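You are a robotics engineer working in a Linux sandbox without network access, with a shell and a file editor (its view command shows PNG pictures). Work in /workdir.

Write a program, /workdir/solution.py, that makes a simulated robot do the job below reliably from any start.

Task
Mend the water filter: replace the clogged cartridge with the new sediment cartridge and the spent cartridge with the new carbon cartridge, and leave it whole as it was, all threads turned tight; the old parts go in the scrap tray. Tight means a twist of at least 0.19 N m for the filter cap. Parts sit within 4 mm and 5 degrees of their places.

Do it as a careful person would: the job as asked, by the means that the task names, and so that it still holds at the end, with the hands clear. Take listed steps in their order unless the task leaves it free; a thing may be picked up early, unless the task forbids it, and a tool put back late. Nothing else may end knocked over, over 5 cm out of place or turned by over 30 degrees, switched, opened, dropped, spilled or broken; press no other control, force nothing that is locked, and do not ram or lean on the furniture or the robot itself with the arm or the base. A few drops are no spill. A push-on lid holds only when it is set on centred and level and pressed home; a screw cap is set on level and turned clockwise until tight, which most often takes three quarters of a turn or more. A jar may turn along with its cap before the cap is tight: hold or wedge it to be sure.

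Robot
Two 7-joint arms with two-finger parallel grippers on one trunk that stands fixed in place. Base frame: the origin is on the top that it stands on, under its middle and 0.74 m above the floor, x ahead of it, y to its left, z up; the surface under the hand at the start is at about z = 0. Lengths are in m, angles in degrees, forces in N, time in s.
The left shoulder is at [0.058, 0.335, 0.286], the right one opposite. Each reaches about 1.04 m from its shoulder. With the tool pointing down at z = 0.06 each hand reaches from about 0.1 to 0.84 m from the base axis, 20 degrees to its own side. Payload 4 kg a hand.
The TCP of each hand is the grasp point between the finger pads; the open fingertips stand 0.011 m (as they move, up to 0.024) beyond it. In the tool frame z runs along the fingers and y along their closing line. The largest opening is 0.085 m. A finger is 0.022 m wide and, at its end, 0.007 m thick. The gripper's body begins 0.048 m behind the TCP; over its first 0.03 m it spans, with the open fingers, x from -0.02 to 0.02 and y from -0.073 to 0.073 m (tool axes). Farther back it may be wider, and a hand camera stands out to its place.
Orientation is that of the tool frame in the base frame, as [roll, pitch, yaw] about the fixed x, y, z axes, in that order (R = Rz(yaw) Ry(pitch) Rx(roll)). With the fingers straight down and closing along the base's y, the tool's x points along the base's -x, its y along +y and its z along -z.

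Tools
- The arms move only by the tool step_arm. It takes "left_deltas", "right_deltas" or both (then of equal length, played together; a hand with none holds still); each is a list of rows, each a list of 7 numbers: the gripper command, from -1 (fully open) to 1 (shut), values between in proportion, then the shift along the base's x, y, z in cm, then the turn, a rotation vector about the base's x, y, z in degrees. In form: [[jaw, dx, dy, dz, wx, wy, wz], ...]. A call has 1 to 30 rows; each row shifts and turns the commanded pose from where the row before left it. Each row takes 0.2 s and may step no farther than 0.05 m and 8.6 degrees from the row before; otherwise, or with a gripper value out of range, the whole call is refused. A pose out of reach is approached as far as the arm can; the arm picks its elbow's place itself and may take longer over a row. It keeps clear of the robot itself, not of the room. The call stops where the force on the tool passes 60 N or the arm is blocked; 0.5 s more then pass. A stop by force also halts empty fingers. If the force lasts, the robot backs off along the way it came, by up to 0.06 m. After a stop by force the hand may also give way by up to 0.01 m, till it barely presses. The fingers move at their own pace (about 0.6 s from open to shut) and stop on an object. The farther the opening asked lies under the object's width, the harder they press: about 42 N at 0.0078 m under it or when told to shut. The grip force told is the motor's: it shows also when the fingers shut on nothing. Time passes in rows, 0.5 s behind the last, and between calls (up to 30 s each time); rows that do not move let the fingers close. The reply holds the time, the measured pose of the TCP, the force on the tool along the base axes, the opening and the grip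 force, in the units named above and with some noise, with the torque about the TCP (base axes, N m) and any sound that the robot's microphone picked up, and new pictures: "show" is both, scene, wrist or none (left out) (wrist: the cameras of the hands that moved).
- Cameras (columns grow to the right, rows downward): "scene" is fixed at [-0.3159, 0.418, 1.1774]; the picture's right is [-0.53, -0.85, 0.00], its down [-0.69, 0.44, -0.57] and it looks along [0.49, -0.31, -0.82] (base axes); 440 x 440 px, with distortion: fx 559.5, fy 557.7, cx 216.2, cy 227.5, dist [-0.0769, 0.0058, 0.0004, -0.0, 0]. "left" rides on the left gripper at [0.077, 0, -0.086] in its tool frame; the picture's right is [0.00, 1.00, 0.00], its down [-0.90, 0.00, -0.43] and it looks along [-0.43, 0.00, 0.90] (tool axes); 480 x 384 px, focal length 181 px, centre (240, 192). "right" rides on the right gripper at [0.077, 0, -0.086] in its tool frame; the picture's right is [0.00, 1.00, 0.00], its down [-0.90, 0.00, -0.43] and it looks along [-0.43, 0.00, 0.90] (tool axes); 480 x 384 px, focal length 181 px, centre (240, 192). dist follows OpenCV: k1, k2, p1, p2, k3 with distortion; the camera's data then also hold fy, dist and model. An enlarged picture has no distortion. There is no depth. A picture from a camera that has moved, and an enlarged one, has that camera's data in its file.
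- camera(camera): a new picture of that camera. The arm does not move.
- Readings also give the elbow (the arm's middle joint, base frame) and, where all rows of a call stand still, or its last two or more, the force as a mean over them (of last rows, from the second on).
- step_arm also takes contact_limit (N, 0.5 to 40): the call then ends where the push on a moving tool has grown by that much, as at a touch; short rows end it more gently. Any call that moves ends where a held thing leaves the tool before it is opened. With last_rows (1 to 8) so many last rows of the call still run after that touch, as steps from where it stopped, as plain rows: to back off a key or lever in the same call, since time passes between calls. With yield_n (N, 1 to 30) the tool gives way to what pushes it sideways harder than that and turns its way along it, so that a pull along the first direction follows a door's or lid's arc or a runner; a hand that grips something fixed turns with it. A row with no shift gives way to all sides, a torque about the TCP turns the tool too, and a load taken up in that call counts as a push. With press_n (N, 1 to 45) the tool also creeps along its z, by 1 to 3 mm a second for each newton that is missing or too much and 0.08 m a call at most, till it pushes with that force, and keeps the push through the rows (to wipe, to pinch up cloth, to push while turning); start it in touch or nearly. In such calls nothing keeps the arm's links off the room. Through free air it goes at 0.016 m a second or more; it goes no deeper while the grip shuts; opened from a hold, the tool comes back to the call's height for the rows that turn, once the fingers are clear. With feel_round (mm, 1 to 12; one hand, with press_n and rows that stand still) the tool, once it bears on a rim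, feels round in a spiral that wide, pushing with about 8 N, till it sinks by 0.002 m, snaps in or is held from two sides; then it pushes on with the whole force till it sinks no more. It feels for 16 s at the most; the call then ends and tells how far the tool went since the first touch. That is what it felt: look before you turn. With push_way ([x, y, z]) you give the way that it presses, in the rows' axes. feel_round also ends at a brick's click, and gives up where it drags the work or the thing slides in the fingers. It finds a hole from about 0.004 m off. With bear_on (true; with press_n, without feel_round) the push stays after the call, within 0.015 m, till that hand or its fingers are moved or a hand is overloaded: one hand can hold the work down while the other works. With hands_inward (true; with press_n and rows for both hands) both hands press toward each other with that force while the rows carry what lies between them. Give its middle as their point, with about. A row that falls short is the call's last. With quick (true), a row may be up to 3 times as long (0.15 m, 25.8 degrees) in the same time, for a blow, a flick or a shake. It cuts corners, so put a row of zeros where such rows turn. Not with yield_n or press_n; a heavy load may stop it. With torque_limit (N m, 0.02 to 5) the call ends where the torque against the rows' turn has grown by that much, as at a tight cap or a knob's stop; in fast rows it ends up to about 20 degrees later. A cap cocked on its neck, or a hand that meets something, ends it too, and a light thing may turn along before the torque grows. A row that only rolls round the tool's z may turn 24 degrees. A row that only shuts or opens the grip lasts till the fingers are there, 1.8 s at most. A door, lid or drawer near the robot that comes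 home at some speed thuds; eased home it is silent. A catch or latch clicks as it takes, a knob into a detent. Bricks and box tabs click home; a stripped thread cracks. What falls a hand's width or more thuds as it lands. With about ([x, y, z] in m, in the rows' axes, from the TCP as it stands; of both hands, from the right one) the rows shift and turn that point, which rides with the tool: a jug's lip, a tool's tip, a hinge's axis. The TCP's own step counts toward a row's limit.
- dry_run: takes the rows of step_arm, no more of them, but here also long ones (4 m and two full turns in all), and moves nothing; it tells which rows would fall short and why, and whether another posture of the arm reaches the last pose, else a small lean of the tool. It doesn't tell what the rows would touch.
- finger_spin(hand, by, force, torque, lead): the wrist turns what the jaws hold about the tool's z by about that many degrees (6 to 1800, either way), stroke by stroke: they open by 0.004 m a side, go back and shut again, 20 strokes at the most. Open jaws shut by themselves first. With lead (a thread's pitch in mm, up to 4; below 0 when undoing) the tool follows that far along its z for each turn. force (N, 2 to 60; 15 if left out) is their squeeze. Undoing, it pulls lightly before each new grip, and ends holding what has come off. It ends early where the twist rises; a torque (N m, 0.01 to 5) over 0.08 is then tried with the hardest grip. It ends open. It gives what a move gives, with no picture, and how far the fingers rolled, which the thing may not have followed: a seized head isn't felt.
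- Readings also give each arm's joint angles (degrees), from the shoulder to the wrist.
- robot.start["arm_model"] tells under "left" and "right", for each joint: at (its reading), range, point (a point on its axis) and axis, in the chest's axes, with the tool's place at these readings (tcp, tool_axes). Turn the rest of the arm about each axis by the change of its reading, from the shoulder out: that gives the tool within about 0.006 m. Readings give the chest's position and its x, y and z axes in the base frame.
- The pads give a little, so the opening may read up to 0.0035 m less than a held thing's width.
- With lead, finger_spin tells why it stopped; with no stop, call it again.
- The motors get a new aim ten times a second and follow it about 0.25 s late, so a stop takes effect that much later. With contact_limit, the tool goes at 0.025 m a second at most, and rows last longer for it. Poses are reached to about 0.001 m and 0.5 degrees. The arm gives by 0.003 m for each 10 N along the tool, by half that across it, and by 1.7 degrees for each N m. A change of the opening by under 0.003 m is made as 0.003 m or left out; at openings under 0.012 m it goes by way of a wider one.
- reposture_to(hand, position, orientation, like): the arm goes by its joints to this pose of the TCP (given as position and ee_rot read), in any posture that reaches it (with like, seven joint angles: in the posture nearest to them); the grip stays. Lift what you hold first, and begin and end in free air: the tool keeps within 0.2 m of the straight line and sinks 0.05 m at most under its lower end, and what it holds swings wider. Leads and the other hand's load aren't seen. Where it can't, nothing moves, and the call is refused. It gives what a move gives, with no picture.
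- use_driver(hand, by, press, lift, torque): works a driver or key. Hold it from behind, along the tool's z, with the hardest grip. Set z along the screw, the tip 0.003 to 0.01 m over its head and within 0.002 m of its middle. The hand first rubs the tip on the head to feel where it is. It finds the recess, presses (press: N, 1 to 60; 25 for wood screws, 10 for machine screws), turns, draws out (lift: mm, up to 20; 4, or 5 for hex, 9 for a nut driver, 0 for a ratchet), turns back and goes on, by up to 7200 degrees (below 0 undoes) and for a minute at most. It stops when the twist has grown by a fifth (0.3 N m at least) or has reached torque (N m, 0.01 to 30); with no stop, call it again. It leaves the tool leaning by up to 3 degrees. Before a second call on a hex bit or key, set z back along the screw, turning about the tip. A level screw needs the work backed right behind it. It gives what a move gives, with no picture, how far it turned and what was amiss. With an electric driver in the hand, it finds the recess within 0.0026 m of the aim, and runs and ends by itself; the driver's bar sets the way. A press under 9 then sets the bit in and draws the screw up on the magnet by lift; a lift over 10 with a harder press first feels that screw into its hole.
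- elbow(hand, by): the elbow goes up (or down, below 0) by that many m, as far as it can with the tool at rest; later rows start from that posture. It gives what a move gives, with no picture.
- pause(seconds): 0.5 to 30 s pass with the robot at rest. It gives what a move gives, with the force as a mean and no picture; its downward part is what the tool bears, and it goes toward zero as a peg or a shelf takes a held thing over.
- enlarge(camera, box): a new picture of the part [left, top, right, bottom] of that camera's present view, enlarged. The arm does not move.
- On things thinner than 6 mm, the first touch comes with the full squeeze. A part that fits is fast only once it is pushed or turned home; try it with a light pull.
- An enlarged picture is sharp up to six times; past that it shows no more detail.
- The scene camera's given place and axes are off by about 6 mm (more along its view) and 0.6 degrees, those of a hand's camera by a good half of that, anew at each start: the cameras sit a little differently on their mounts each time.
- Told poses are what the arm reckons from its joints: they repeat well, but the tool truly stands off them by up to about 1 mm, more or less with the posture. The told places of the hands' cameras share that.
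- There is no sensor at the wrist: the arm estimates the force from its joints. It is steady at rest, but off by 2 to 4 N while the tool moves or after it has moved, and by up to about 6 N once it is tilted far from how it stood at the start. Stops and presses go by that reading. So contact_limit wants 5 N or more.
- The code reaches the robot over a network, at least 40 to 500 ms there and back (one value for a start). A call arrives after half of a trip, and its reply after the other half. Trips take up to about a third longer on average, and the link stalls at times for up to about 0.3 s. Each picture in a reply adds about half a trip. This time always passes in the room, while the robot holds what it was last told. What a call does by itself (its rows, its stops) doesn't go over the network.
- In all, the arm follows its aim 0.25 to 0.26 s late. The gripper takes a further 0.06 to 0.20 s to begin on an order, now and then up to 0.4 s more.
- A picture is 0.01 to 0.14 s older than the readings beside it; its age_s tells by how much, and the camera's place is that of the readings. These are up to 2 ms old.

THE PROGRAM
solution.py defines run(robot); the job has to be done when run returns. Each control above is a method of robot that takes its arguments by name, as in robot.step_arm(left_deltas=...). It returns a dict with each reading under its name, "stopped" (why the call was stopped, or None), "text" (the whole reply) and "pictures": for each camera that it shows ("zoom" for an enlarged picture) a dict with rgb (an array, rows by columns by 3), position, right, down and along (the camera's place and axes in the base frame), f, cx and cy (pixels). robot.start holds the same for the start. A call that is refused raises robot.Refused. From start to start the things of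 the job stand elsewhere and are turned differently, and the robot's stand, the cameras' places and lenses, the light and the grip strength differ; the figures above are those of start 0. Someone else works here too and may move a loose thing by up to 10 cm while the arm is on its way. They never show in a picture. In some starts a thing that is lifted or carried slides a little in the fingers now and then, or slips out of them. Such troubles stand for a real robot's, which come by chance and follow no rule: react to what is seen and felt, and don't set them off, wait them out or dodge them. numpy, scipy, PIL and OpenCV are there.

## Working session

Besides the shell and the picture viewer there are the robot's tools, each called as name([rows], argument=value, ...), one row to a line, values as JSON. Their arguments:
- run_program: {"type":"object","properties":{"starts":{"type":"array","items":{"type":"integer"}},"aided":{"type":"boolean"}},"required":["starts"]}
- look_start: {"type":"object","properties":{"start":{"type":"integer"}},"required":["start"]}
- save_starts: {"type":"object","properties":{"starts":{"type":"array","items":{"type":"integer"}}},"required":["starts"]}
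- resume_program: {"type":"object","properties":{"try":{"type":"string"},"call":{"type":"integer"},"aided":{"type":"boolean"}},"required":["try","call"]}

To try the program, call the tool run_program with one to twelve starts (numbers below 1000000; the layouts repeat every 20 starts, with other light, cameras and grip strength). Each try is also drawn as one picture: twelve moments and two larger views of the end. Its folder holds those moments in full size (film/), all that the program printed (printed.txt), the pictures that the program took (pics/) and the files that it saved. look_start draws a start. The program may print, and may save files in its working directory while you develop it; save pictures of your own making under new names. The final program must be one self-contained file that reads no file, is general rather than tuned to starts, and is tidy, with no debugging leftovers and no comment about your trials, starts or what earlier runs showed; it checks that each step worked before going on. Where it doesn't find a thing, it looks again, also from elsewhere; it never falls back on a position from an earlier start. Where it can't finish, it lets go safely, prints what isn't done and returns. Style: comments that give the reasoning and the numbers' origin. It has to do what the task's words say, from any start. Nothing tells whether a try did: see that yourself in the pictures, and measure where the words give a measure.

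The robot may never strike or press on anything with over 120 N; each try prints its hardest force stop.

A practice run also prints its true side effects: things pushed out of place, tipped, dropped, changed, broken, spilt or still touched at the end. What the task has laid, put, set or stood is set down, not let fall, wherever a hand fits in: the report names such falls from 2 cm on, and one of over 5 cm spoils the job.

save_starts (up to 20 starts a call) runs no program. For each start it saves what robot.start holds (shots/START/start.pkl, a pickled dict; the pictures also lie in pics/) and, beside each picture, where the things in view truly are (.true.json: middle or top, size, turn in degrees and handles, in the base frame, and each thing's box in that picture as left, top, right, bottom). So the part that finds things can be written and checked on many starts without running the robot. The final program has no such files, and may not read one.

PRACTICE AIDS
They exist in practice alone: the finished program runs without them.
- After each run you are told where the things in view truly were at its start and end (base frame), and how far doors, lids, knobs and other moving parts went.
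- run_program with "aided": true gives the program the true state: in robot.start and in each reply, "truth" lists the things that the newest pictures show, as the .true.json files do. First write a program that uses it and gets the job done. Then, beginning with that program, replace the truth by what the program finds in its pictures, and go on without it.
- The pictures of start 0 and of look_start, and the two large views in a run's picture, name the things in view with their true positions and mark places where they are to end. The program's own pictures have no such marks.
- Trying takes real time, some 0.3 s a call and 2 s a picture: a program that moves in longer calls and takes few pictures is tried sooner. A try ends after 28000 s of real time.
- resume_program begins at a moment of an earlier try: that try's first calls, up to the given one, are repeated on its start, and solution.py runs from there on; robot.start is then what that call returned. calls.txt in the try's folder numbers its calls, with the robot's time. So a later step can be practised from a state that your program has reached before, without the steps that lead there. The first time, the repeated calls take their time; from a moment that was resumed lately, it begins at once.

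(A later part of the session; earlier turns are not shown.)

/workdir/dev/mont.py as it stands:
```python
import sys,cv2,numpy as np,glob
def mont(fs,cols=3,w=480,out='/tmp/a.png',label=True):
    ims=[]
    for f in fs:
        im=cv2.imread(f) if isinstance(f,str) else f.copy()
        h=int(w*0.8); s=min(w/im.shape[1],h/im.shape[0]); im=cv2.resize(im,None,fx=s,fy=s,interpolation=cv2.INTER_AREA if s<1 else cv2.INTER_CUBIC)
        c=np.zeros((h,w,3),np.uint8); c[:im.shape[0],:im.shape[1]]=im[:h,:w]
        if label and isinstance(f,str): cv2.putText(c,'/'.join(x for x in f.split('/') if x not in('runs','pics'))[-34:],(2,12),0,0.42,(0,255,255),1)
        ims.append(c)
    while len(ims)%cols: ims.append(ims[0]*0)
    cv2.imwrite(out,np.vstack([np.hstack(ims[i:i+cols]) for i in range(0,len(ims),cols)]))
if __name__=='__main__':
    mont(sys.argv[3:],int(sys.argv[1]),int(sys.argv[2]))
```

```bash
cd /workdir && cat dev/lib1.py dev/p2.py; ls dev runs
```

```text
import numpy as np
from scipy.spatial.transform import Rotation as Rot
np.set_printoptions(precision=4,suppress=True,linewidth=160)
EZ=np.array([0,0,1.])
R0=np.diag([-1.,1,-1])
def rv(v): return Rot.from_rotvec(v).as_matrix()
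def pose(yaw,lean=0): return rv(EZ*np.radians(yaw))@rv([0,np.radians(lean),0])@R0
def split(R):
    z=R[:,2]; ax=np.cross(-EZ,z); s=np.linalg.norm(ax)
    sw=ax/s*np.arctan2(s,-z[2]) if s>1e-9 else np.zeros(3)
    F=rv(-sw)@R@R0
    yaw=np.arctan2(F[1,0],F[0,0])
    return yaw,rv(-EZ*yaw)@sw
def join(yaw,sw): return rv(EZ*yaw)@rv(sw)@R0
def wrap(a): return (a+180)%360-180
KNOWN=('stopped','text','time_s','truth','pictures','chest')
class Arm:
    def __init__(s,robot,side,st):
        s.robot=robot;s.side=side;s.st=st;s.jaw=-1;s.sg=1 if side=='left' else -1
        s.S=np.array([0.058,0.335*s.sg,0.286]); s.sync()
    def sync(s): s.cp=s.p; s.cR=s.R
    def g(s,k): return s.st['r'][s.side+'_'+k]
    @property
    def p(s): return np.array(s.g('position'))
    @property
    def R(s): return Rot.from_euler('xyz',s.g('ee_rot'),degrees=True).as_matrix()
    def show(s,tag=''):
        r=s.st['r'];k=s.side
        ex={a:b for a,b in r.items() if not a.startswith(KNOWN+('left','right'))}
        print(k[0],tag,'t',r['time_s'],r[k+'_position'],r[k+'_ee_rot'],'F',r[k+'_wrist_force'],'Tz',r[k+'_ft_torque'][2],'op',r[k+'_opening'],r[k+'_grasp_force'],'j',np.round(r[k+'_joint angles']).astype(int).tolist(),(r['stopped'] or '')[:90],ex or '')
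    def posture(s,p,R):
        W=p-0.3095*R[:,2]; d=np.linalg.norm(W-s.S); u=(W-s.S)/d
        a,b=0.4208,0.3146
        l=(a*a-b*b+d*d)/(2*d); h=np.sqrt(max(a*a-l*l,0)); up=EZ-u*u[2]; up/=np.linalg.norm(up)
        f=(W-(s.S+u*l+up*h))/b
        return d,np.degrees(np.arccos(np.clip(f@R[:,2],-1,1))),np.degrees(np.arctan2(f@R[:,1],f@R[:,0])),np.hypot(*(W-s.S)[:2])
    def ok(s,p,R):
        d,j6,rho,h=s.posture(p,R)
        return 0.265<d<0.70 and 15<j6<110 and abs(rho)<135 and h>0.14
    def rows(s,rows,**kw):
        r=s.robot.step_arm(**{s.side+'_deltas':[[float(v) for v in x] for x in rows]},**kw); s.st['r']=r
        if r['stopped'] and 'on the row' in r['stopped']: s.cp=np.array([*s.cp[:2],s.p[2]])
        elif r['stopped']: s.sync()
        else:
            for x in rows: s.cp=s.cp+np.array(x[1:4])/100; s.cR=rv(np.radians(x[4:7]))@s.cR
            if 'press_n' in kw: s.cp[2]=s.p[2]-0.0003*kw['press_n']
            elif s.jaw<0 and len(rows)>3: s.cp=s.cp+0.3*(s.p-s.cp)
        if r['stopped'] and 'as much as was asked' not in r['stopped'] and 'torque grew' not in r['stopped']: s.show('STOP'); print(r['stopped'])
        elif any(not a.startswith(KNOWN+('left','right')) for a in r): s.show('EXTRA')
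        return r
    def call(s,name,**kw):
        r=getattr(s.robot,name)(hand=s.side,**kw); s.st['r']=r; s.sync(); return r
    def move(s,p=None,R=None,jaw=None,step=0.03,tag=None,settle=1,turn=None,**kw):
        if jaw is not None: s.jaw=jaw
        p=s.cp if p is None else np.array(p,float); R=s.cR if R is None else R
        y0,s0=split(s.cR); y1,s1=split(R)
        dy=wrap(np.degrees(y1-y0))
        if turn is None:
            def rhos(dy):
                t=np.linspace(0,1,25)
                r=np.unwrap([s.posture(s.cp+(p-s.cp)*a,join(y0+np.radians(dy)*a,s0+(s1-s0)*a))[2] for a in t],period=360)
                j=s.g('joint angles')[6]*-s.sg
                return abs(r[-1]+360*round((j-r[0])/360))
            dy=min((dy,dy-360,dy+360),key=rhos) if abs(dy)>3 or np.linalg.norm(p-s.cp)>0.1 else dy
        n=int(max(1,np.ceil(np.linalg.norm(p-s.cp)/step),np.ceil((abs(dy)+np.degrees(np.linalg.norm(s1-s0)))/8)))
        Rs=[join(y0+np.radians(dy)*a,s0+(s1-s0)*a) for a in np.linspace(0,1,n+1)]
        rows=[[s.jaw,*((p-s.cp)*100/n),*Rot.from_matrix(B@A.T).as_rotvec(degrees=True)] for A,B in zip(Rs,Rs[1:])]+[[s.jaw,0,0,0,0,0,0]]*settle
        while rows:
            r=s.rows(rows[:30],**kw); rows=rows[30:]
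            if r['stopped']: break
        if tag: s.show(tag); 
        if not r['stopped'] and np.linalg.norm(s.p-p)>0.003: s.show('SHORT %s'%p)
        return r
    def grip(s,jaw):
        s.jaw=jaw; return s.rows([[jaw,0,0,0,0,0,0]])
    def az(s,p): return np.degrees(np.arctan2(p[1]-s.S[1],p[0]-s.S[0]))
def things(r,name): return [t for t in r['truth'] if t['name']==name and 'centre' in t]
def run(robot):
    robot=Rec(robot)
    st={'r':robot.start}
    L=Arm(robot,'left',st);R=Arm(robot,'right',st)
    def zoom(a,P,half,tag):
        robot.tag=tag
        c=a.p+a.R@np.array([0.077,0,-0.086]); q=a.R.T@(np.array(P)-c)
        d=q@[-0.43,0,0.903]; u=240+181.3*q[1]/d; v=192+181.3*(q@[-0.903,0,-0.43])/d
        h=int(np.clip(181.3*half/d/4,8,48))*4; w=h*5//4
        u=int(np.clip(u,w,480-w)); v=int(np.clip(v,h,384-h))
        return robot.enlarge(camera=a.side,box=[u-w,v-h,u+w,v+h])
    def see(arm,name,near=None,tag='',quiet=False):
        robot.tag=tag+':'+name
        r=robot.camera(camera=arm.side); ts=things(r,name)
        if not ts: ts=things(robot.camera(camera='scene'),name)
        if not ts: print('not seen',name); return None
        t=ts[0] if near is None else min(ts,key=lambda t:np.linalg.norm(np.array(t['centre'][:2])-near[:2]))
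        if not quiet: print('   see',tag,name,t['centre'],t['yaw'],t['tilt'],'rel',((np.array(t['centre'])-arm.p)*1000).round(1))
        return np.array(t['centre'])
    H=sorted([np.array(t['centre']) for t in things(robot.start,'filter cap')],key=lambda c:-c[1])
    def park(a):
        a.move([a.cp[0],a.cp[1],max(a.cp[2],0.3)],jaw=-1,step=0.045,settle=0); p=np.array([0.36,0.5*a.sg,0.38]); a.move(p,pose(a.az(p)+180),step=0.045,settle=0)
    class Lost(Exception): pass
    def chk(a,name):
        if a.st['r']['stopped'] or a.g('opening')<0.03:
            print('LOST',name); a.show(); robot.pause(seconds=2)
            a.move([a.cp[0],a.cp[1],0.36],jaw=-1); see(a,name,a.p,'lost'); robot.camera(camera='scene'); raise Lost
    def lift(a,z,name):
        a.move([a.cp[0],a.cp[1],z],step=0.025); chk(a,name)
    def job():
        park(R)
        L.move([0.27,0.2,0.41],pose(90),step=0.045); robot.tag='survey'; robot.camera(camera='left'); robot.camera(camera='right'); robot.camera(camera='scene')
        L.move([0.33,0.25,0.41],pose(180),step=0.045); r=robot.camera(camera='left')
        others=[np.array(things(r,n)[0]['centre']) for n in('sediment cartridge','carbon cartridge') if things(r,n)]
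        spots=[]
        mid=(H[0]+H[1])/2
        for a,h in((L,H[0]),(R,H[1])):
            az=a.az(h)
            for ph,z in((280,0.27),(160,0.21),(40,0.21)):
                a.move([h[0],h[1],z],pose(az+ph),step=0.045)
                h[:]=see(a,'filter cap',h,'calib',ph!=40); zoom(a,h+[0,0,0.01],0.05,'calibzoom')
            z=0.152
            a.move([h[0],h[1],z],jaw=-0.8)
            for k in range(6):
                a.jaw=1
                a.rows([[1,0,0,0,0,0,0]]+[[1,0,0,0.3*23.5/360,0,0,23.5]]*12)
                if k>=3:
                    a.move(a.cp+[0,0,0.004],step=0.002,contact_limit=7,tag='pulltest')
                    if not a.st['r']['stopped']: break
                a.jaw=-0.7; a.rows([[-0.7,0,0,0,0,0,0]]+[[-0.7,0,0,0,0,0,-23.5]]*12)
            a.move(a.cp+[0,0,0.045],step=0.01); chk(a,'filter cap')
            lift(a,0.24,'filter cap')
            see(a,'filter cap',a.p,'held'); zoom(a,a.p,0.05,'heldcap')
            best=None
            for x in np.arange(0.1,0.45,0.02):
                for y in np.arange(-0.6,0.6,0.02):
                    p=np.array([x,y,0.03]); 
                    if np.hypot(x,y)<0.17 or x>mid[0]+0.04: continue
                    if abs(x-mid[0])<0.14 and abs(y-mid[1])<0.22: continue
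                    if abs(x-mid[0]+0.01)<0.16 and abs(y-mid[1]+0.29)<0.17: continue
                    if any(np.hypot(*(p-o)[:2])<0.14 for o in others+spots): continue
                    Rr=pose(a.az(p)+180)
                    if not a.ok(p,Rr): continue
                    c=np.hypot(*(p-h)[:2])
                    if best is None or c<best[0]: best=(c,p,Rr)
            _,p,Rr=best; spots.append(p)
            a.move([p[0],p[1],0.24],Rr); chk(a,'filter cap')
            see(a,'filter cap',a.p,'carried')
            a.move([p[0],p[1],0.045],Rr); chk(a,'filter cap')
            a.move([p[0],p[1],0.02],step=0.004,contact_limit=6)
            a.grip(-1); a.move([p[0],p[1],0.12]); see(a,'filter cap',a.p,'parked')
            if a is L: park(a)
        tray=np.array(things(robot.start,'scrap tray')[0]['centre'])
        for h,name,dy in((H[0],'clogged cartridge',-0.045),(H[1],'spent cartridge',0.045)):
            a=R
            a.move([a.cp[0],a.cp[1],0.26],step=0.045,settle=0)
            a.move([h[0],h[1],0.22],pose(180),step=0.045)
            h[:]=see(a,name,tag='over'); zoom(a,h+[0,0,0.045],0.045,'old')
            a.move([h[0],h[1],0.161],jaw=-0.5); a.grip(1)
            a.move(a.cp+[0,0,0.006],step=0.003,contact_limit=12,tag='pull')
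            lift(a,0.32,name); see(a,name,tag='held'); zoom(a,h+[0,0,0.03],0.045,'housing')
            p=tray+[0.05,dy,0]; a.move([p[0],p[1],0.32],pose(180)); chk(a,name); see(a,name,tag='carried')
            t=see(a,'scrap tray'); tray=tray if t is None else t;p=tray+[0.05,dy,0]
            a.move([p[0],p[1],0.145]); chk(a,name); a.move([p[0],p[1],0.10],step=0.004,contact_limit=6)
            a.grip(-0.6); a.move([p[0],p[1],0.26]); see(a,name,tag='put')
        park(R)
        for h,name in((H[0],'sediment cartridge'),(H[1],'carbon cartridge')):
            c=see(L,name,tag='far')
            def plan(c):
                for lean in(0,15,25,35):
                    for a in(L,R):
                        for d in(180,150,210,120,240,90,270):
                            Rr=pose(a.az(c)+d,-lean); p=np.array([c[0],c[1],0.122-lean*0.0001])
                            if a.ok(p,Rr) and a.ok(p+[0,0,0.2],Rr): return a,p,Rr,lean
            a,p,Rr,lean=plan(c); print('plan',a.side,p,lean)
            if a is R: park(L)
            a.move([a.cp[0],a.cp[1],max(0.3,a.cp[2])],step=0.045,settle=0)
            a.move([p[0],p[1],0.3],Rr,step=0.045,jaw=-1); see(a,name,tag='high'); a.move([p[0],p[1],0.19],Rr)
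            c2=see(a,name,tag='over'); zoom(a,c2+[0,0,0.03],0.06,'new')
            if np.linalg.norm(c2-c)>0.004:
                print('MOVED',c2-c); a.move(a.cp+[0,0,0.1]); a2,p,Rr,lean=plan(c2)
                if a2 is not a: park(a); a=a2
                a.move([p[0],p[1],0.3],Rr,step=0.04);a.move([p[0],p[1],0.2],Rr)
            a.move(p,jaw=-1); see(a,name,tag='at'); a.grip(1)
            lift(a,0.32,name); see(a,name,tag='held')
            a.move([h[0],h[1],0.32],pose(a.az(h)+180,-lean)); chk(a,name); c=see(a,name,tag='carried'); zoom(a,a.p-[0,0,0.04],0.07,'heldnew')
            off=c-a.p; 
            a.move([h[0]-off[0],h[1]-off[1],0.27]); zoom(a,h+[0,0,0.035],0.045,'mouth')
            a.move(a.cp*[1,1,0]+[0,0,0.15],step=0.005,contact_limit=8,tag='in')
            a.grip(-0.5); a.move(a.cp+[0,0,0.06]); see(a,name,tag='in'); zoom(a,h+[0,0,0.045],0.045,'inserted')
            if a is R: park(a)
        for a,h,p in((L,H[0],spots[0]),(R,H[1],spots[1])):
            a.move([a.cp[0],a.cp[1],max(0.27,a.cp[2])],step=0.045,settle=0)
            a.move([p[0],p[1],0.27],pose(a.az(p)+180),step=0.045,jaw=-1); a.move([p[0],p[1],0.1],step=0.045)
            c=see(a,'filter cap',p,'over'); zoom(a,c,0.06,'capontable')
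            a.move([c[0],c[1],0.029]); a.grip(1)
            lift(a,0.24,'filter cap'); az=a.az(h)
            a.move([h[0],h[1],0.24],pose(az+320)); chk(a,'filter cap'); c=see(a,'filter cap',a.p,'carried'); zoom(a,a.p-[0,0,0.03],0.06,'capover')
            a.move([h[0],h[1],0.175],step=0.01); a.move([h[0],h[1],0.15],step=0.004,contact_limit=6,tag='set')
            for k in range(6):
                if k<3: r=a.rows([[1,0,0,0,0,0,0]]+[[1,0,0,0,0,0,-20]]*14,press_n=5,torque_limit=0.8)
                else:
                    r=a.rows([[1,0,0,0,0,0,0]]+[[1,0,0,0,0,0,-20]]*9,press_n=5,torque_limit=0.8)
                    for i in range(22):
                        r=a.rows([[1,0,0,-0.3*5/360,0,0,-5]]) ; robot.tag='tight'
                        if i>6:
                            q=robot.camera(camera=a.side) if i>10 else None
                            print('      ',1020+5*i+5,a.g('ft_torque')[2],q and [(t['centre'],t['yaw']) for t in things(q,'water filter')],q and min(things(q,'filter cap'),key=lambda t:abs(t['centre'][1]-h[1]))['yaw'])
                        if i>=14: break
                    break
                a.show(f'turn {k}')
                if r['stopped']: break
                a.jaw=-0.7; a.rows([[-0.7,0,0,0.15,0,0,0]]+[[-0.7,0,0,0,0,0,20]]*14); a.jaw=1
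            a.grip(-1); a.move(a.cp+[0,0,0.06]); see(a,'filter cap',h,'done'); zoom(a,h,0.05,'closed'); park(a)
    try: job()
    except Lost: pass
dev:
data.py
e1.py
e2.py
e3.py
e4.py
e5.py
e6.py
lib0.py
lib1.py
mont.py
mounts.pkl
mounts2.pkl
p1.py
p2.py
rec.py
t1.py
t2.py
t3.py
tv1.py
tv2.py
tv3.py
tv4.py
tv5.py
tv6.py
tv7.py
v0.py

runs:
002_start16
003_start16
004_start16
005_start16
006_start16
007_start16
008_start0
009_start0
010_start1
010_start2
010_start3
010_start4
010_start5
010_start6
011_start1
```

```bash
cd /workdir && python dev/mont.py 3 520 start0/pics/000_scene.png start0/pics/000_left.png start0/pics/000_right.png shots/7/pics/*scene.png shots/7/pics/*left.png shots/7/pics/*right.png; cat dev/tv5.py | head -80; cat dev/tv7.py | head -70; cat runs/010_start2/printed.txt | cut -c1-200 | head -120
```

```text
import sys; sys.path[:0]=['src','dev']
from tv3 import *
N={}
for i in range(1,7):
  D=load(f'010_start{i}')
  for cam in('left','right'):
    E=[e for e in D if e['tag']=='calibzoom' and e['cam']==cam]
    k=D.index(E[0]); c0=np.array(min(things(D[k-1],'filter cap'),key=lambda t:abs(t['centre'][1]-E[0]['read'][cam+'_position'][1]))['centre'])
    V=[View(pic(e),np.zeros(6),.085) for e in E]; P=Part('cap',()); o=[]
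    for sp in([0,0],[1,0],[0,1]):
        for v in V: v.picture['f0']=v.picture.get('f0',v.picture['f'])
        m0=M[E[0]['run'],cam]*[1,1,1,57.3,57.3,57.3]
        def ol(v,x):
            v.remount(m0+x[:6]); v.picture['f']=v.picture['f0']*(1+x[8]); P.radius=CAP_RADIUS+x[9]; return P.outline(v.eye,c0+[*x[6:8],0],UP)
        x,q=fit_edges(V,ol,[.004]*3+[.4]*3+[.01]*2+[.02*sp[0]+1e-6,.001*sp[1]+1e-7],.002)
        m=m0+x[:6]
        o.append('%s %s c%s f%.1f r%.2f q%.2f'%(m[:3]*1000,m[3:],x[6:8]*1000,x[8]*100,x[9]*1000,q))
        if sp==[0,0]: N[E[0]['run'],cam]=m/[1,1,1,57.3,57.3,57.3]
    print(i,cam[0],' | '.join(o))
pickle.dump(N,open('dev/mounts2.pkl','wb'))
import sys; sys.path[:0]=['src','dev']
from tv3 import *
import a_vision as AV
np.set_printoptions(precision=2); X=[]
for i in(1,4,5,6):
  D=load(f'010_start{i}')
  for k,e in enumerate(D):
    if e['tag'] not in('new','heldnew'): continue
    v=view(e); p=np.array(e['read'][e['cam']+'_position']); t=near_truth(D,k,CN,p-[0,0,.06]); c=np.array(t['centre'])-[0,0,.0005*(e['tag']=='new')]
    def ol(v,x):
        cc=c+x[:3]; r=.0195+x[3]; b=.0012+x[4]; ep=.006+x[5]
        a=silhouette(v.eye,cc+(.0625-ep/2)*UP,UP,r,ep/2,15,(b,0)); s=silhouette(v.eye,cc,UP,r,.0625,21,(b,b)); s2=silhouette(v.eye,cc,UP,r+x[7],.0625,21,(b,b))
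        return joined([ring(cc+.0625*UP,UP,.006+x[6],32),a,(s[0][:42],s[1][:42]),(s2[0][42:],s2[1][42:])])
    x,q=fit_edges([v],ol,[.002,.002,.0002,.0005,.001,.002,.0005,.0005],.0015); X.append(x); print(i,e['tag'],t['name'][:3],e['cam'][0],x*1000,'%.2f'%q)
print(np.median(X,0)*1000)
   see calib filter cap [0.305, 0.108, 0.146] -90.0 0 rel [  0.1  -1.1 -64.2]
l pulltest t 67.8 [0.3051, 0.1081, 0.1652] [-179.9, 0.0, 99.3] F [0.6, -0.8, -1.2] Tz 0.02 op 0.0575 41.9 j [99, 51, 100, 121, -51, 78, -78]  
   see held filter cap [0.305, 0.11, 0.234] -42.0 0 rel [ 0.1  1.8 -6.2]
   see carried filter cap [0.16, -0.062, 0.233] 144.0 0 rel [ 0.3 -0.8 -6.7]
   see parked filter cap [0.16, -0.063, 0.023] 144.0 0 rel [  0.1  -1.7 -97.3]
   see calib filter cap [0.305, -0.008, 0.146] -90.0 0 rel [  1.    0.  -63.9]
r pulltest t 146.9 [0.3049, -0.0081, 0.1647] [-179.8, -0.3, -165.3] F [-0.2, -1.7, 0.8] Tz 0.12 op 0.0573 42.6 j [7, 56, -88, 105, 57, 80, 87]  
   see held filter cap [0.304, -0.008, 0.239] -42.0 0 rel [-0.3  0.3 -0.8]
   see carried filter cap [0.199, 0.28, 0.239] -160.0 0 rel [ 0.7 -0.3 -0.8]
r SHORT [0.2   0.28  0.045] t 157.1 [0.1993, 0.2792, 0.2069] [-179.7, -0.2, 76.8] F [1.1, -2.2, -0.2] Tz 0.09 op 0.0568 41.9 j [60, 56, -50, 50, 39, 87, -19]  
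r SHORT [0.2  0.28 0.02] t 158.2 [0.1993, 0.2794, 0.207] [-179.6, -0.2, 76.8] F [1.0, -2.1, -0.2] Tz 0.08 op 0.0568 41.6 j [60, 56, -50, 50, 39, 87, -19]  
r EXTRA t 159.8 [0.1993, 0.2794, 0.207] [-179.6, -0.2, 76.8] F [1.1, -2.0, 0.1] Tz 0.08 op 0.0848 0.1 j [60, 56, -50, 50, 39, 87, -19]  {'heard': 'thud'}
r STOP t 160.7 [0.1993, 0.2793, 0.207] [-179.6, -0.2, 76.8] F [0.9, -2.2, 0.1] Tz 0.07 op 0.0848 0.0 j [60, 56, -50, 50, 39, 87, -19] stopped in row 1 (left hand): the arm was blocked (arm near the ot
stopped in row 1 (left hand): the arm was blocked (arm near the other arm); the commanded pose is now the measured one
   see parked filter cap [0.16, -0.063, 0.023] 144.0 0 rel [ -39.3 -342.3 -184. ]
r STOP t 162.2 [0.1993, 0.2794, 0.207] [-179.6, -0.2, 76.8] F [0.9, -2.1, 0.1] Tz 0.08 op 0.0848 0.1 j [60, 56, -50, 50, 39, 87, -19] stopped in row 1 (left hand): the arm was blocked (arm near the ot
stopped in row 1 (left hand): the arm was blocked (arm near the other arm); the commanded pose is now the measured one
r EXTRA t 165.2 [0.3059, 0.108, 0.2196] [-179.7, 0.0, 0.0] F [0.2, -1.5, 1.7] Tz 0.01 op 0.0848 0.1 j [38, 35, -38, 82, 22, 70, -78]  {'stops so far': 2}
   see over clogged cartridge [0.304, 0.108, 0.101] -90.0 0 rel [  -1.9    0.  -118.6]
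r EXTRA t 167.7 [0.3041, 0.1086, 0.161] [-179.8, 0.1, 0.2] F [0.2, -1.6, 1.6] Tz 0.03 op 0.064 0.1 j [39, 39, -37, 87, 25, 62, -81]  {'stops so far': 2}
r EXTRA t 169.4 [0.3041, 0.1087, 0.1614] [-179.7, 0.1, 0.2] F [0.2, -1.7, 1.7] Tz 0.02 op 0.0392 42.5 j [39, 39, -37, 87, 25, 62, -81]  {'stops so far': 2}
r EXTRA t 171.0 [0.3042, 0.1087, 0.1672] [-179.7, 0.0, 0.2] F [0.7, -1.5, -0.3] Tz -0.04 op 0.0392 42.5 j [39, 39, -37, 87, 25, 63, -81]  {'stops so far': 2}
r pull t 171.0 [0.3042, 0.1087, 0.1672] [-179.7, 0.0, 0.2] F [0.7, -1.5, -0.3] Tz -0.04 op 0.0392 42.5 j [39, 39, -37, 87, 25, 63, -81]  {'stops so far': 2}
r EXTRA t 173.4 [0.3043, 0.1087, 0.3207] [-179.7, 0.1, 0.2] F [-1.6, -0.5, -0.5] Tz 0.13 op 0.0392 43.0 j [39, 32, -40, 68, 20, 86, -76]  {'stops so far': 2}
   see held clogged cartridge [0.304, 0.108, 0.26] -90.0 0 rel [ -0.3  -0.7 -60.7]
r EXTRA t 178.2 [0.3447, -0.2848, 0.32] [179.7, -0.1, 0.2] F [0.0, -0.9, 0.7] Tz 0.02 op 0.0392 42.7 j [-14, -2, -22, 106, 0, 76, -8]  {'stops so far': 2}
   see carried clogged cartridge [0.345, -0.286, 0.26] -90.0 1 rel [  0.3  -1.2 -60. ]
   see  scrap tray [0.295, -0.24, 0.018] -90.0 0 rel [ -49.7   44.8 -302. ]
r EXTRA t 181.5 [0.3443, -0.2849, 0.1446] [179.8, -0.1, 0.3] F [-0.7, -0.6, 0.1] Tz 0.07 op 0.0392 42.6 j [-13, 14, -26, 128, 10, 40, -20]  {'stops so far': 2}
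r EXTRA t 183.8 [0.3447, -0.285, 0.1271] [179.8, 0.0, 0.3] F [-0.5, -1.1, 0.9] Tz 0.06 op 0.0392 43.0 j [-11, 16, -24, 129, 12, 36, -22] stopped in row 7 (right hand): the force on the tool changed by
r EXTRA t 185.2 [0.3447, -0.285, 0.1271] [179.8, 0.0, 0.2] F [-0.2, -1.0, 0.5] Tz 0.05 op 0.068 0.1 j [-11, 16, -24, 129, 12, 36, -22]  {'stops so far': 2}
r EXTRA t 187.2 [0.3445, -0.2849, 0.2601] [179.8, -0.1, 0.2] F [-0.4, -1.6, -0.2] Tz 0.05 op 0.068 0.1 j [-16, 2, -26, 114, 1, 64, -10]  {'stops so far': 2}
   see put clogged cartridge [0.345, -0.287, 0.067] -90.0 0 rel [   0.5   -2.1 -193.1]
r EXTRA t 188.7 [0.3445, -0.2849, 0.26] [179.8, 0.0, 0.2] F [-0.5, -1.7, -0.2] Tz 0.06 op 0.068 0.0 j [-16, 2, -26, 114, 1, 64, -10]  {'stops so far': 2}
r EXTRA t 191.3 [0.3047, -0.0075, 0.2201] [179.7, 0.0, 0.3] F [-1.6, -0.9, -0.6] Tz 0.14 op 0.068 0.1 j [25, 23, -39, 100, 16, 62, -69]  {'stops so far': 2}
   see over spent cartridge [0.305, -0.008, 0.101] -90.0 0 rel [   0.3   -0.5 -119.1]
r EXTRA t 193.7 [0.3044, -0.0077, 0.1611] [179.7, 0.0, 0.3] F [0.3, -1.1, 1.5] Tz 0.09 op 0.064 0.0 j [27, 28, -36, 106, 20, 53, -72]  {'stops so far': 2}
r EXTRA t 195.6 [0.3045, -0.0076, 0.1613] [179.8, 0.0, 0.2] F [0.4, -0.8, 1.6] Tz 0.1 op 0.0392 42.8 j [27, 28, -36, 106, 20, 53, -72]  {'stops so far': 2}
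r EXTRA t 197.2 [0.3047, -0.0081, 0.167] [179.8, 0.0, 0.2] F [0.4, -1.4, -0.4] Tz -0.01 op 0.0392 43.2 j [27, 27, -36, 106, 20, 54, -72]  {'stops so far': 2}
r pull t 197.2 [0.3047, -0.0081, 0.167] [179.8, 0.0, 0.2] F [0.4, -1.4, -0.4] Tz -0.01 op 0.0392 43.2 j [27, 27, -36, 106, 20, 54, -72]  {'stops so far': 2}
r EXTRA t 199.6 [0.3046, -0.0083, 0.3208] [179.7, -0.1, 0.3] F [0.2, -1.0, -0.7] Tz 0.07 op 0.0392 43.0 j [23, 18, -41, 88, 12, 79, -64]  {'stops so far': 2}
   see held spent cartridge [0.305, -0.009, 0.26] -90.0 0 rel [  0.4  -0.7 -60.8]
r EXTRA t 203.1 [0.3444, -0.195, 0.3204] [179.7, 0.0, 0.2] F [0.2, -1.4, 1.5] Tz 0.16 op 0.0392 43.5 j [-4, 3, -30, 102, 2, 76, -27]  {'stops so far': 2}
   see carried spent cartridge [0.345, -0.195, 0.26] -90.0 0 rel [  0.6   0.  -60.4]
   see  scrap tray [0.295, -0.24, 0.018] -90.0 0 rel [ -49.4  -45.  -302.4]
r EXTRA t 206.4 [0.3439, -0.1948, 0.1454] [-179.9, 0.0, 0.2] F [0.4, -2.4, 0.6] Tz 0.03 op 0.0392 42.6 j [1, 18, -30, 123, 13, 42, -39]  {'stops so far': 2}
r EXTRA t 208.6 [0.3444, -0.1955, 0.1272] [180.0, 0.0, 0.2] F [-0.6, -1.5, 2.1] Tz 0.06 op 0.0392 42.8 j [2, 20, -28, 125, 15, 38, -41] stopped in row 7 (right hand): the force on the tool changed by 
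r EXTRA t 210.0 [0.3445, -0.1954, 0.1272] [180.0, 0.0, 0.2] F [-0.1, -1.4, 1.6] Tz 0.06 op 0.068 0.1 j [2, 20, -28, 125, 15, 38, -41]  {'stops so far': 2}
r EXTRA t 212.0 [0.3451, -0.1948, 0.2605] [180.0, -0.1, 0.2] F [-0.7, -1.8, 1.1] Tz 0.11 op 0.068 0.0 j [-4, 6, -31, 110, 3, 64, -29]  {'stops so far': 2}
   see put spent cartridge [0.345, -0.195, 0.067] -90.0 0 rel [  -0.1   -0.2 -193.5]
r EXTRA t 214.0 [0.3444, -0.195, 0.3] [180.0, 0.0, 0.2] F [0.3, -0.9, 2.0] Tz 0.02 op 0.0848 0.1 j [-4, 4, -31, 105, 2, 72, -27]  {'stops so far': 2}
r EXTRA t 216.6 [0.3601, -0.5005, 0.3803] [-179.9, 0.1, -28.7] F [-1.4, -1.7, 0.9] Tz 0.15 op 0.0848 0.1 j [-31, 4, -1, 88, 0, 87, 1]  {'stops so far': 2}
   see far sediment cartridge [0.172, 0.135, 0.063] 153.0 0 rel [-188.5 -362.7 -317.1]
plan left [0.172 0.135 0.122] 0
l EXTRA t 218.9 [0.3597, 0.4985, 0.3803] [-179.7, -0.1, 28.7] F [-0.4, -1.6, -0.5] Tz 0.09 op 0.0853 0.1 j [89, -38, 70, 90, 36, 102, -44]  {'stops so far': 2}
l EXTRA t 222.3 [0.1716, 0.1338, 0.2994] [-179.6, -0.1, -60.3] F [0.0, 0.2, -0.1] Tz -0.03 op 0.0853 0.1 j [123, -19, 45, 118, 14, 76, -22]  {'stops so far': 2}
   see high sediment cartridge [0.172, 0.135, 0.063] 153.0 0 rel [   0.4    1.2 -236.4]
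l EXTRA t 224.7 [0.1715, 0.1345, 0.19] [-179.5, -0.1, -60.3] F [2.0, -0.1, 0.3] Tz -0.01 op 0.0853 0.1 j [126, -7, 62, 134, 8, 49, -10]  {'stops so far': 2}
   see over sediment cartridge [0.172, 0.135, 0.063] 153.0 0 rel [   0.5    0.5 -127. ]
l EXTRA t 227.5 [0.1717, 0.1349, 0.1217] [-179.6, -0.1, -60.3] F [1.2, -0.9, -0.2] Tz 0.1 op 0.0853 0.0 j [110, 12, 58, 142, -18, 33, 24]  {'stops so far': 2}
   see at sediment cartridge [0.172, 0.135, 0.063] 153.0 0 rel [  0.3   0.1 -58.7]
l EXTRA t 230.2 [0.1715, 0.1348, 0.1219] [-179.6, -0.2, -60.3] F [1.1, -0.7, 0.0] Tz 0.11 op 0.0384 42.8 j [110, 12, 58, 142, -18, 33, 24]  {'stops so far': 2}
l EXTRA t 232.9 [0.1715, 0.1351, 0.3198] [-179.6, -0.2, -60.2] F [0.6, -0.6, -0.6] Tz -0.02 op 0.0384 42.7 j [120, -19, 42, 115, 13, 80, -22]  {'stops so far': 2}
   see held sediment cartridge [0.172, 0.135, 0.26] 153.0 0 rel [  0.5  -0.1 -59.8]
l EXTRA t 235.4 [0.3045, 0.1075, 0.3196] [-179.7, -0.3, -42.8] F [0.0, -0.8, -1.6] Tz -0.11 op 0.0384 42.6 j [113, 6, 78, 102, -6, 76, 9]  {'stops so far': 2}
   see carried sediment cartridge [0.305, 0.107, 0.26] 170.0 0 rel [  0.5  -0.5 -59.6]
l EXTRA t 238.0 [0.3028, 0.1084, 0.2697] [-179.8, -0.3, -42.8] F [1.1, -1.0, 0.0] Tz 0.0 op 0.0384 42.7 j [106, 10, 75, 110, -10, 68, 15]  {'stops so far': 2}
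l EXTRA t 244.4 [0.3036, 0.108, 0.1597] [-179.7, -0.2, -42.8] F [-0.3, -1.1, -0.1] Tz 0.0 op 0.0384 42.8 j [91, 23, 63, 122, -26, 50, 31] stopped in row 25 (left hand): the force on the tool changed b
l in t 244.4 [0.3036, 0.108, 0.1597] [-179.7, -0.2, -42.8] F [-0.3, -1.1, -0.1] Tz 0.0 op 0.0384 42.8 j [91, 23, 63, 122, -26, 50, 31] stopped in row 25 (left hand): the force on the tool changed by a
l EXTRA t 245.8 [0.3036, 0.108, 0.1597] [-179.7, -0.2, -42.8] F [-0.1, -1.1, -0.7] Tz 0.01 op 0.064 0.2 j [91, 23, 63, 122, -26, 50, 31]  {'stops so far': 2}
l EXTRA t 247.2 [0.3032, 0.1082, 0.2197] [-179.7, -0.2, -42.8] F [1.7, 0.1, -1.2] Tz 0.01 op 0.064 0.0 j [99, 16, 71, 116, -17, 60, 22]  {'stops so far': 2}
   see in sediment cartridge [0.304, 0.108, 0.101] 170.0 0 rel [   0.8   -0.2 -118.7]
   see far carbon cartridge [0.34, 0.276, 0.063] 113.0 0 rel [  36.8  167.8 -156.7]
plan left [0.34  0.276 0.122] 0
l EXTRA t 250.1 [0.3033, 0.1082, 0.3004] [-179.8, -0.4, -42.8] F [0.7, -1.3, -0.7] Tz -0.01 op 0.064 0.0 j [109, 6, 74, 106, -6, 72, 10]  {'stops so far': 2}
l EXTRA t 252.0 [0.3396, 0.2756, 0.3001] [-179.6, 0.0, -11.6] F [1.0, -1.3, 0.1] Tz -0.04 op 0.0853 0.1 j [95, -14, 70, 111, 14, 74, -18]  {'stops so far': 2}
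   see high carbon cartridge [0.34, 0.276, 0.063] 113.0 0 rel [   0.4    0.4 -237.1]
l EXTRA t 254.3 [0.3392, 0.2749, 0.19] [-179.6, 0.0, -11.7] F [0.5, 0.4, 0.3] Tz 0.07 op 0.0853 0.1 j [125, -15, 105, 126, 19, 52, -20]  {'stops so far': 2}
   see over carbon cartridge [0.34, 0.276, 0.063] 113.0 0 rel [   0.8    1.1 -127. ]
l EXTRA t 257.0 [0.3395, 0.2754, 0.1215] [-179.6, 0.0, -11.7] F [0.4, -0.3, 0.1] Tz 0.02 op 0.0853 0.1 j [142, -24, 121, 132, 35, 40, -35]  {'stops so far': 2}
   see at carbon cartridge [0.34, 0.276, 0.063] 113.0 0 rel [  0.5   0.6 -58.5]
l EXTRA t 259.4 [0.3396, 0.2756, 0.1218] [-179.6, -0.1, -11.7] F [0.6, 0.1, 0.0] Tz 0.04 op 0.0384 42.6 j [142, -24, 121, 132, 35, 40, -35]  {'stops so far': 2}
l EXTRA t 262.1 [0.3398, 0.2758, 0.3206] [-179.6, 0.0, -11.7] F [1.1, -0.5, -1.6] Tz -0.06 op 0.0384 42.9 j [91, -14, 66, 108, 13, 78, -16]  {'stops so far': 2}
   see held carbon cartridge [0.34, 0.276, 0.261] 113.0 0 rel [  0.2   0.2 -59.6]
l EXTRA t 265.6 [0.3047, -0.0086, 0.3203] [-179.9, -0.1, -53.9] F [1.4, -0.9, -1.3] Tz -0.09 op 0.0384 42.2 j [96, 21, 60, 88, -18, 82, 19]  {'stops so far': 2}
   see carried carbon cartridge [0.305, -0.008, 0.261] 71.0 0 rel [  0.3   0.6 -59.3]
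l EXTRA t 268.1 [0.3049, -0.0084, 0.2699] [-179.9, -0.1, -53.9] F [1.7, -1.3, 0.3] Tz 0.05 op 0.0384 42.7 j [95, 24, 59, 95, -21, 74, 22]  {'stops so far': 2}
l EXTRA t 274.5 [0.3047, -0.0084, 0.1596] [-179.8, -0.1, -53.8] F [1.3, -1.5, 0.9] Tz 0.05 op 0.0384 42.2 j [90, 31, 52, 106, -29, 57, 29] stopped in row 25 (left hand): the force on the tool changed 
l in t 274.5 [0.3047, -0.0084, 0.1596] [-179.8, -0.1, -53.8] F [1.3, -1.5, 0.9] Tz 0.05 op 0.0384 42.2 j [90, 31, 52, 106, -29, 57, 29] stopped in row 25 (left hand): the force on the tool changed by 
l EXTRA t 275.9 [0.3046, -0.0086, 0.1596] [-179.8, 0.0, -54.2] F [1.2, -1.7, 0.5] Tz -0.01 op 0.0644 0.0 j [90, 31, 52, 106, -29, 57, 29]  {'stops so far': 2}
l EXTRA t 277.3 [0.3046, -0.009, 0.2201] [-179.8, -0.1, -54.2] F [1.5, -1.0, -0.4] Tz 0.01 op 0.0644 0.1 j [93, 26, 56, 101, -24, 66, 24]  {'stops so far': 2}
   see in carbon cartridge [0.305, -0.009, 0.101] 70.0 0 rel [   0.4    0.  -119.1]
l EXTRA t 279.7 [0.3046, -0.009, 0.2702] [-179.8, -0.1, -54.2] F [0.6, -0.2, -0.5] Tz -0.06 op 0.0644 0.1 j [94, 23, 57, 95, -20, 73, 21]  {'stops so far': 2}
l EXTRA t 281.5 [0.1593, -0.0603, 0.2702] [-179.6, -0.1, -75.3] F [1.7, 0.6, -1.4] Tz -0.08 op 0.0853 0.0 j [114, 19, 52, 97, -15, 71, 16]  {'stops so far': 2}
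l EXTRA t 283.3 [0.1599, -0.0601, 0.0999] [-179.6, -0.1, -75.2] F [1.3, -1.1, 0.3] Tz 0.11 op 0.0853 0.0 j [105, 34, 42, 113, -31, 45, 30]  {'stops so far': 2}
   see over filter cap [0.16, -0.063, 0.023] 144.0 0 rel [  0.1  -2.9 -76.9]
l EXTRA t 286.0 [0.1606, -0.0623, 0.0289] [-179.6, -0.1, -75.2] F [1.4, -1.3, 0.2] Tz -0.06 op 0.0853 0.2 j [100, 42, 34, 115, -40, 35, 38]  {'stops so far': 2}
l EXTRA t 287.9 [0.1605, -0.0623, 0.0293] [-179.6, -0.1, -75.2] F [1.4, -1.3, 0.2] Tz -0.05 op 0.0575 42.3 j [100, 42, 34, 115, -40, 35, 38]  {'stops so far': 2}
l EXTRA t 290.7 [0.1606, -0.0626, 0.24] [-179.6, -0.1, -75.2] F [0.4, -1.3, -1.3] Tz -0.01 op 0.0575 42.9 j [113, 21, 51, 101, -18, 66, 18]  {'stops so far': 2}
l EXTRA t 296.2 [0.3034, 0.1088, 0.2395] [-179.6, -0.1, 97.3] F [-0.3, -1.2, 0.2] Tz 0.07 op 0.0573 41.6 j [106, 36, 101, 113, -37, 78, -91]  {'stops so far': 2}
   see carried filter cap [0.303, 0.11, 0.235] -48.0 1 rel [-0.4  1.2 -4.5]
l EXTRA t 299.6 [0.303, 0.1086, 0.1744] [-179.6, -0.1, 97.3] F [1.3, -1.3, -0.3] Tz -0.02 op 0.0573 40.3 j [101, 41, 93, 120, -44, 70, -85]  {'stops so far': 2}
l EXTRA t 301.5 [0.3041, 0.1077, 0.1616] [-179.9, 0.1, 97.2] F [3.7, -3.3, -0.4] Tz 0.01 op 0.0573 41.0 j [100, 42, 91, 122, -46, 68, -84] stopped in row 6 (left hand): the force on the tool changed b
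l set t 301.5 [0.3041, 0.1077, 0.1616] [-179.9, 0.1, 97.2] F [3.7, -3.3, -0.4] Tz 0.01 op 0.0573 41.0 j [100, 42, 91, 122, -46, 68, -84] stopped in row 6 (left hand): the force on the tool changed by 
l EXTRA t 309.8 [0.306, 0.1087, 0.1582] [-179.8, 0.2, 177.5] F [4.8, 2.3, 4.2] Tz 0.08 op 0.0573 40.7 j [50, 15, 10, 121, -4, 44, 145]  {'stops so far': 2}
l turn 0 t 309.8 [0.306, 0.1087, 0.1582] [-179.8, 0.2, 177.5] F [4.8, 2.3, 4.2] Tz 0.08 op 0.0573 40.7 j [50, 15, 10, 121, -4, 44, 145]  {'stops so far': 2}
l EXTRA t 314.8 [0.3031, 0.1088, 0.1573] [-179.9, 0.1, 97.6] F [1.3, -1.0, -0.5] Tz 0.1 op 0.072 0.1 j [98, 58, 105, 122, -56, 85, -70]  {'stops so far': 2}
l EXTRA t 323.9 [0.3045, 0.1089, 0.1556] [-179.9, 0.0, 177.4] F [3.5, -0.2, 4.5] Tz 0.06 op 0.058 41.9 j [63, 16, 26, 122, -10, 44, 152]  {'stops so far': 2}
l turn 1 t 323.9 [0.3045, 0.1089, 0.1556] [-179.9, 0.0, 177.4] F [3.5, -0.2, 4.5] Tz 0.06 op 0.058 41.9 j [63, 16, 26, 122, -10, 44, 152]  {'stops so far': 2}
l EXTRA t 328.9 [0.3028, 0.1084, 0.1556] [-179.8, 0.1, 97.6] F [0.2, -0.9, -0.3] Tz 0.0 op 0.0728 0.2 j [97, 60, 106, 122, -57, 87, -69]  {'stops so far': 2}
l EXTRA t 337.8 [0.3048, 0.1089, 0.1538] [-179.9, 0.1, 177.8] F [3.6, 0.7, 4.7] Tz 0.13 op 0.0573 42.5 j [64, 16, 28, 122, -11, 44, 152]  {'stops so far': 2}
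l turn 2 t 337.8 [0.3048, 0.1089, 0.1538] [-179.9, 0.1, 177.8] F [3.6, 0.7, 4.7] Tz 0.13 op 0.0573 42.5 j [64, 16, 28, 122, -11, 44, 152]  {'stops so far': 2}
l EXTRA t 342.8 [0.3031, 0.1085, 0.1539] [180.0, -0.1, 97.6] F [0.8, -1.4, -0.4] Tz 0.04 op 0.0724 0.2 j [96, 64, 109, 123, -58, 90, -67]  {'stops so far': 2}
l EXTRA t 349.1 [0.3046, 0.1091, 0.1527] [-179.5, -0.2, -82.6] F [4.4, 2.1, 4.5] Tz 0.12 op 0.0575 42.6 j [90, 24, 64, 123, -29, 49, 74]  {'stops so far': 2}
l EXTRA t 350.2 [0.3046, 0.1091, 0.1527] [-179.5, -0.2, -87.5] F [4.7, 0.3, 2.5] Tz 0.11 op 0.0575 42.6 j [90, 23, 62, 123, -28, 49, 77]  {'stops so far': 2}
l EXTRA t 351.1 [0.3047, 0.1091, 0.1526] [-179.5, -0.2, -92.3] F [3.9, 0.6, 2.4] Tz 0.05 op 0.0575 42.7 j [89, 23, 62, 123, -28, 49, 82]  {'stops so far': 2}
l EXTRA t 352.1 [0.3047, 0.1091, 0.1526] [-179.5, -0.1, -97.5] F [4.0, 0.6, 1.6] Tz 0.14 op 0.0575 42.6 j [88, 23, 60, 123, -27, 48, 86]  {'stops so far': 2}
l EXTRA t 353.3 [0.3047, 0.1091, 0.1525] [-179.5, -0.1, -102.2] F [4.7, 1.2, 2.7] Tz 0.11 op 0.0575 43.3 j [87, 22, 59, 123, -26, 48, 90]  {'stops so far': 2}
l EXTRA t 354.4 [0.3047, 0.1091, 0.1525] [-179.5, -0.1, -107.6] F [3.9, 0.7, 1.7] Tz 0.11 op 0.0575 42.5 j [86, 21, 57, 123, -25, 47, 94]  {'stops so far': 2}
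l EXTRA t 355.4 [0.3048, 0.1091, 0.1525] [-179.5, -0.1, -112.5] F [4.1, 0.7, 1.9] Tz 0.13 op 0.0575 43.2 j [84, 21, 55, 123, -24, 47, 98]  {'stops so far': 2}
```

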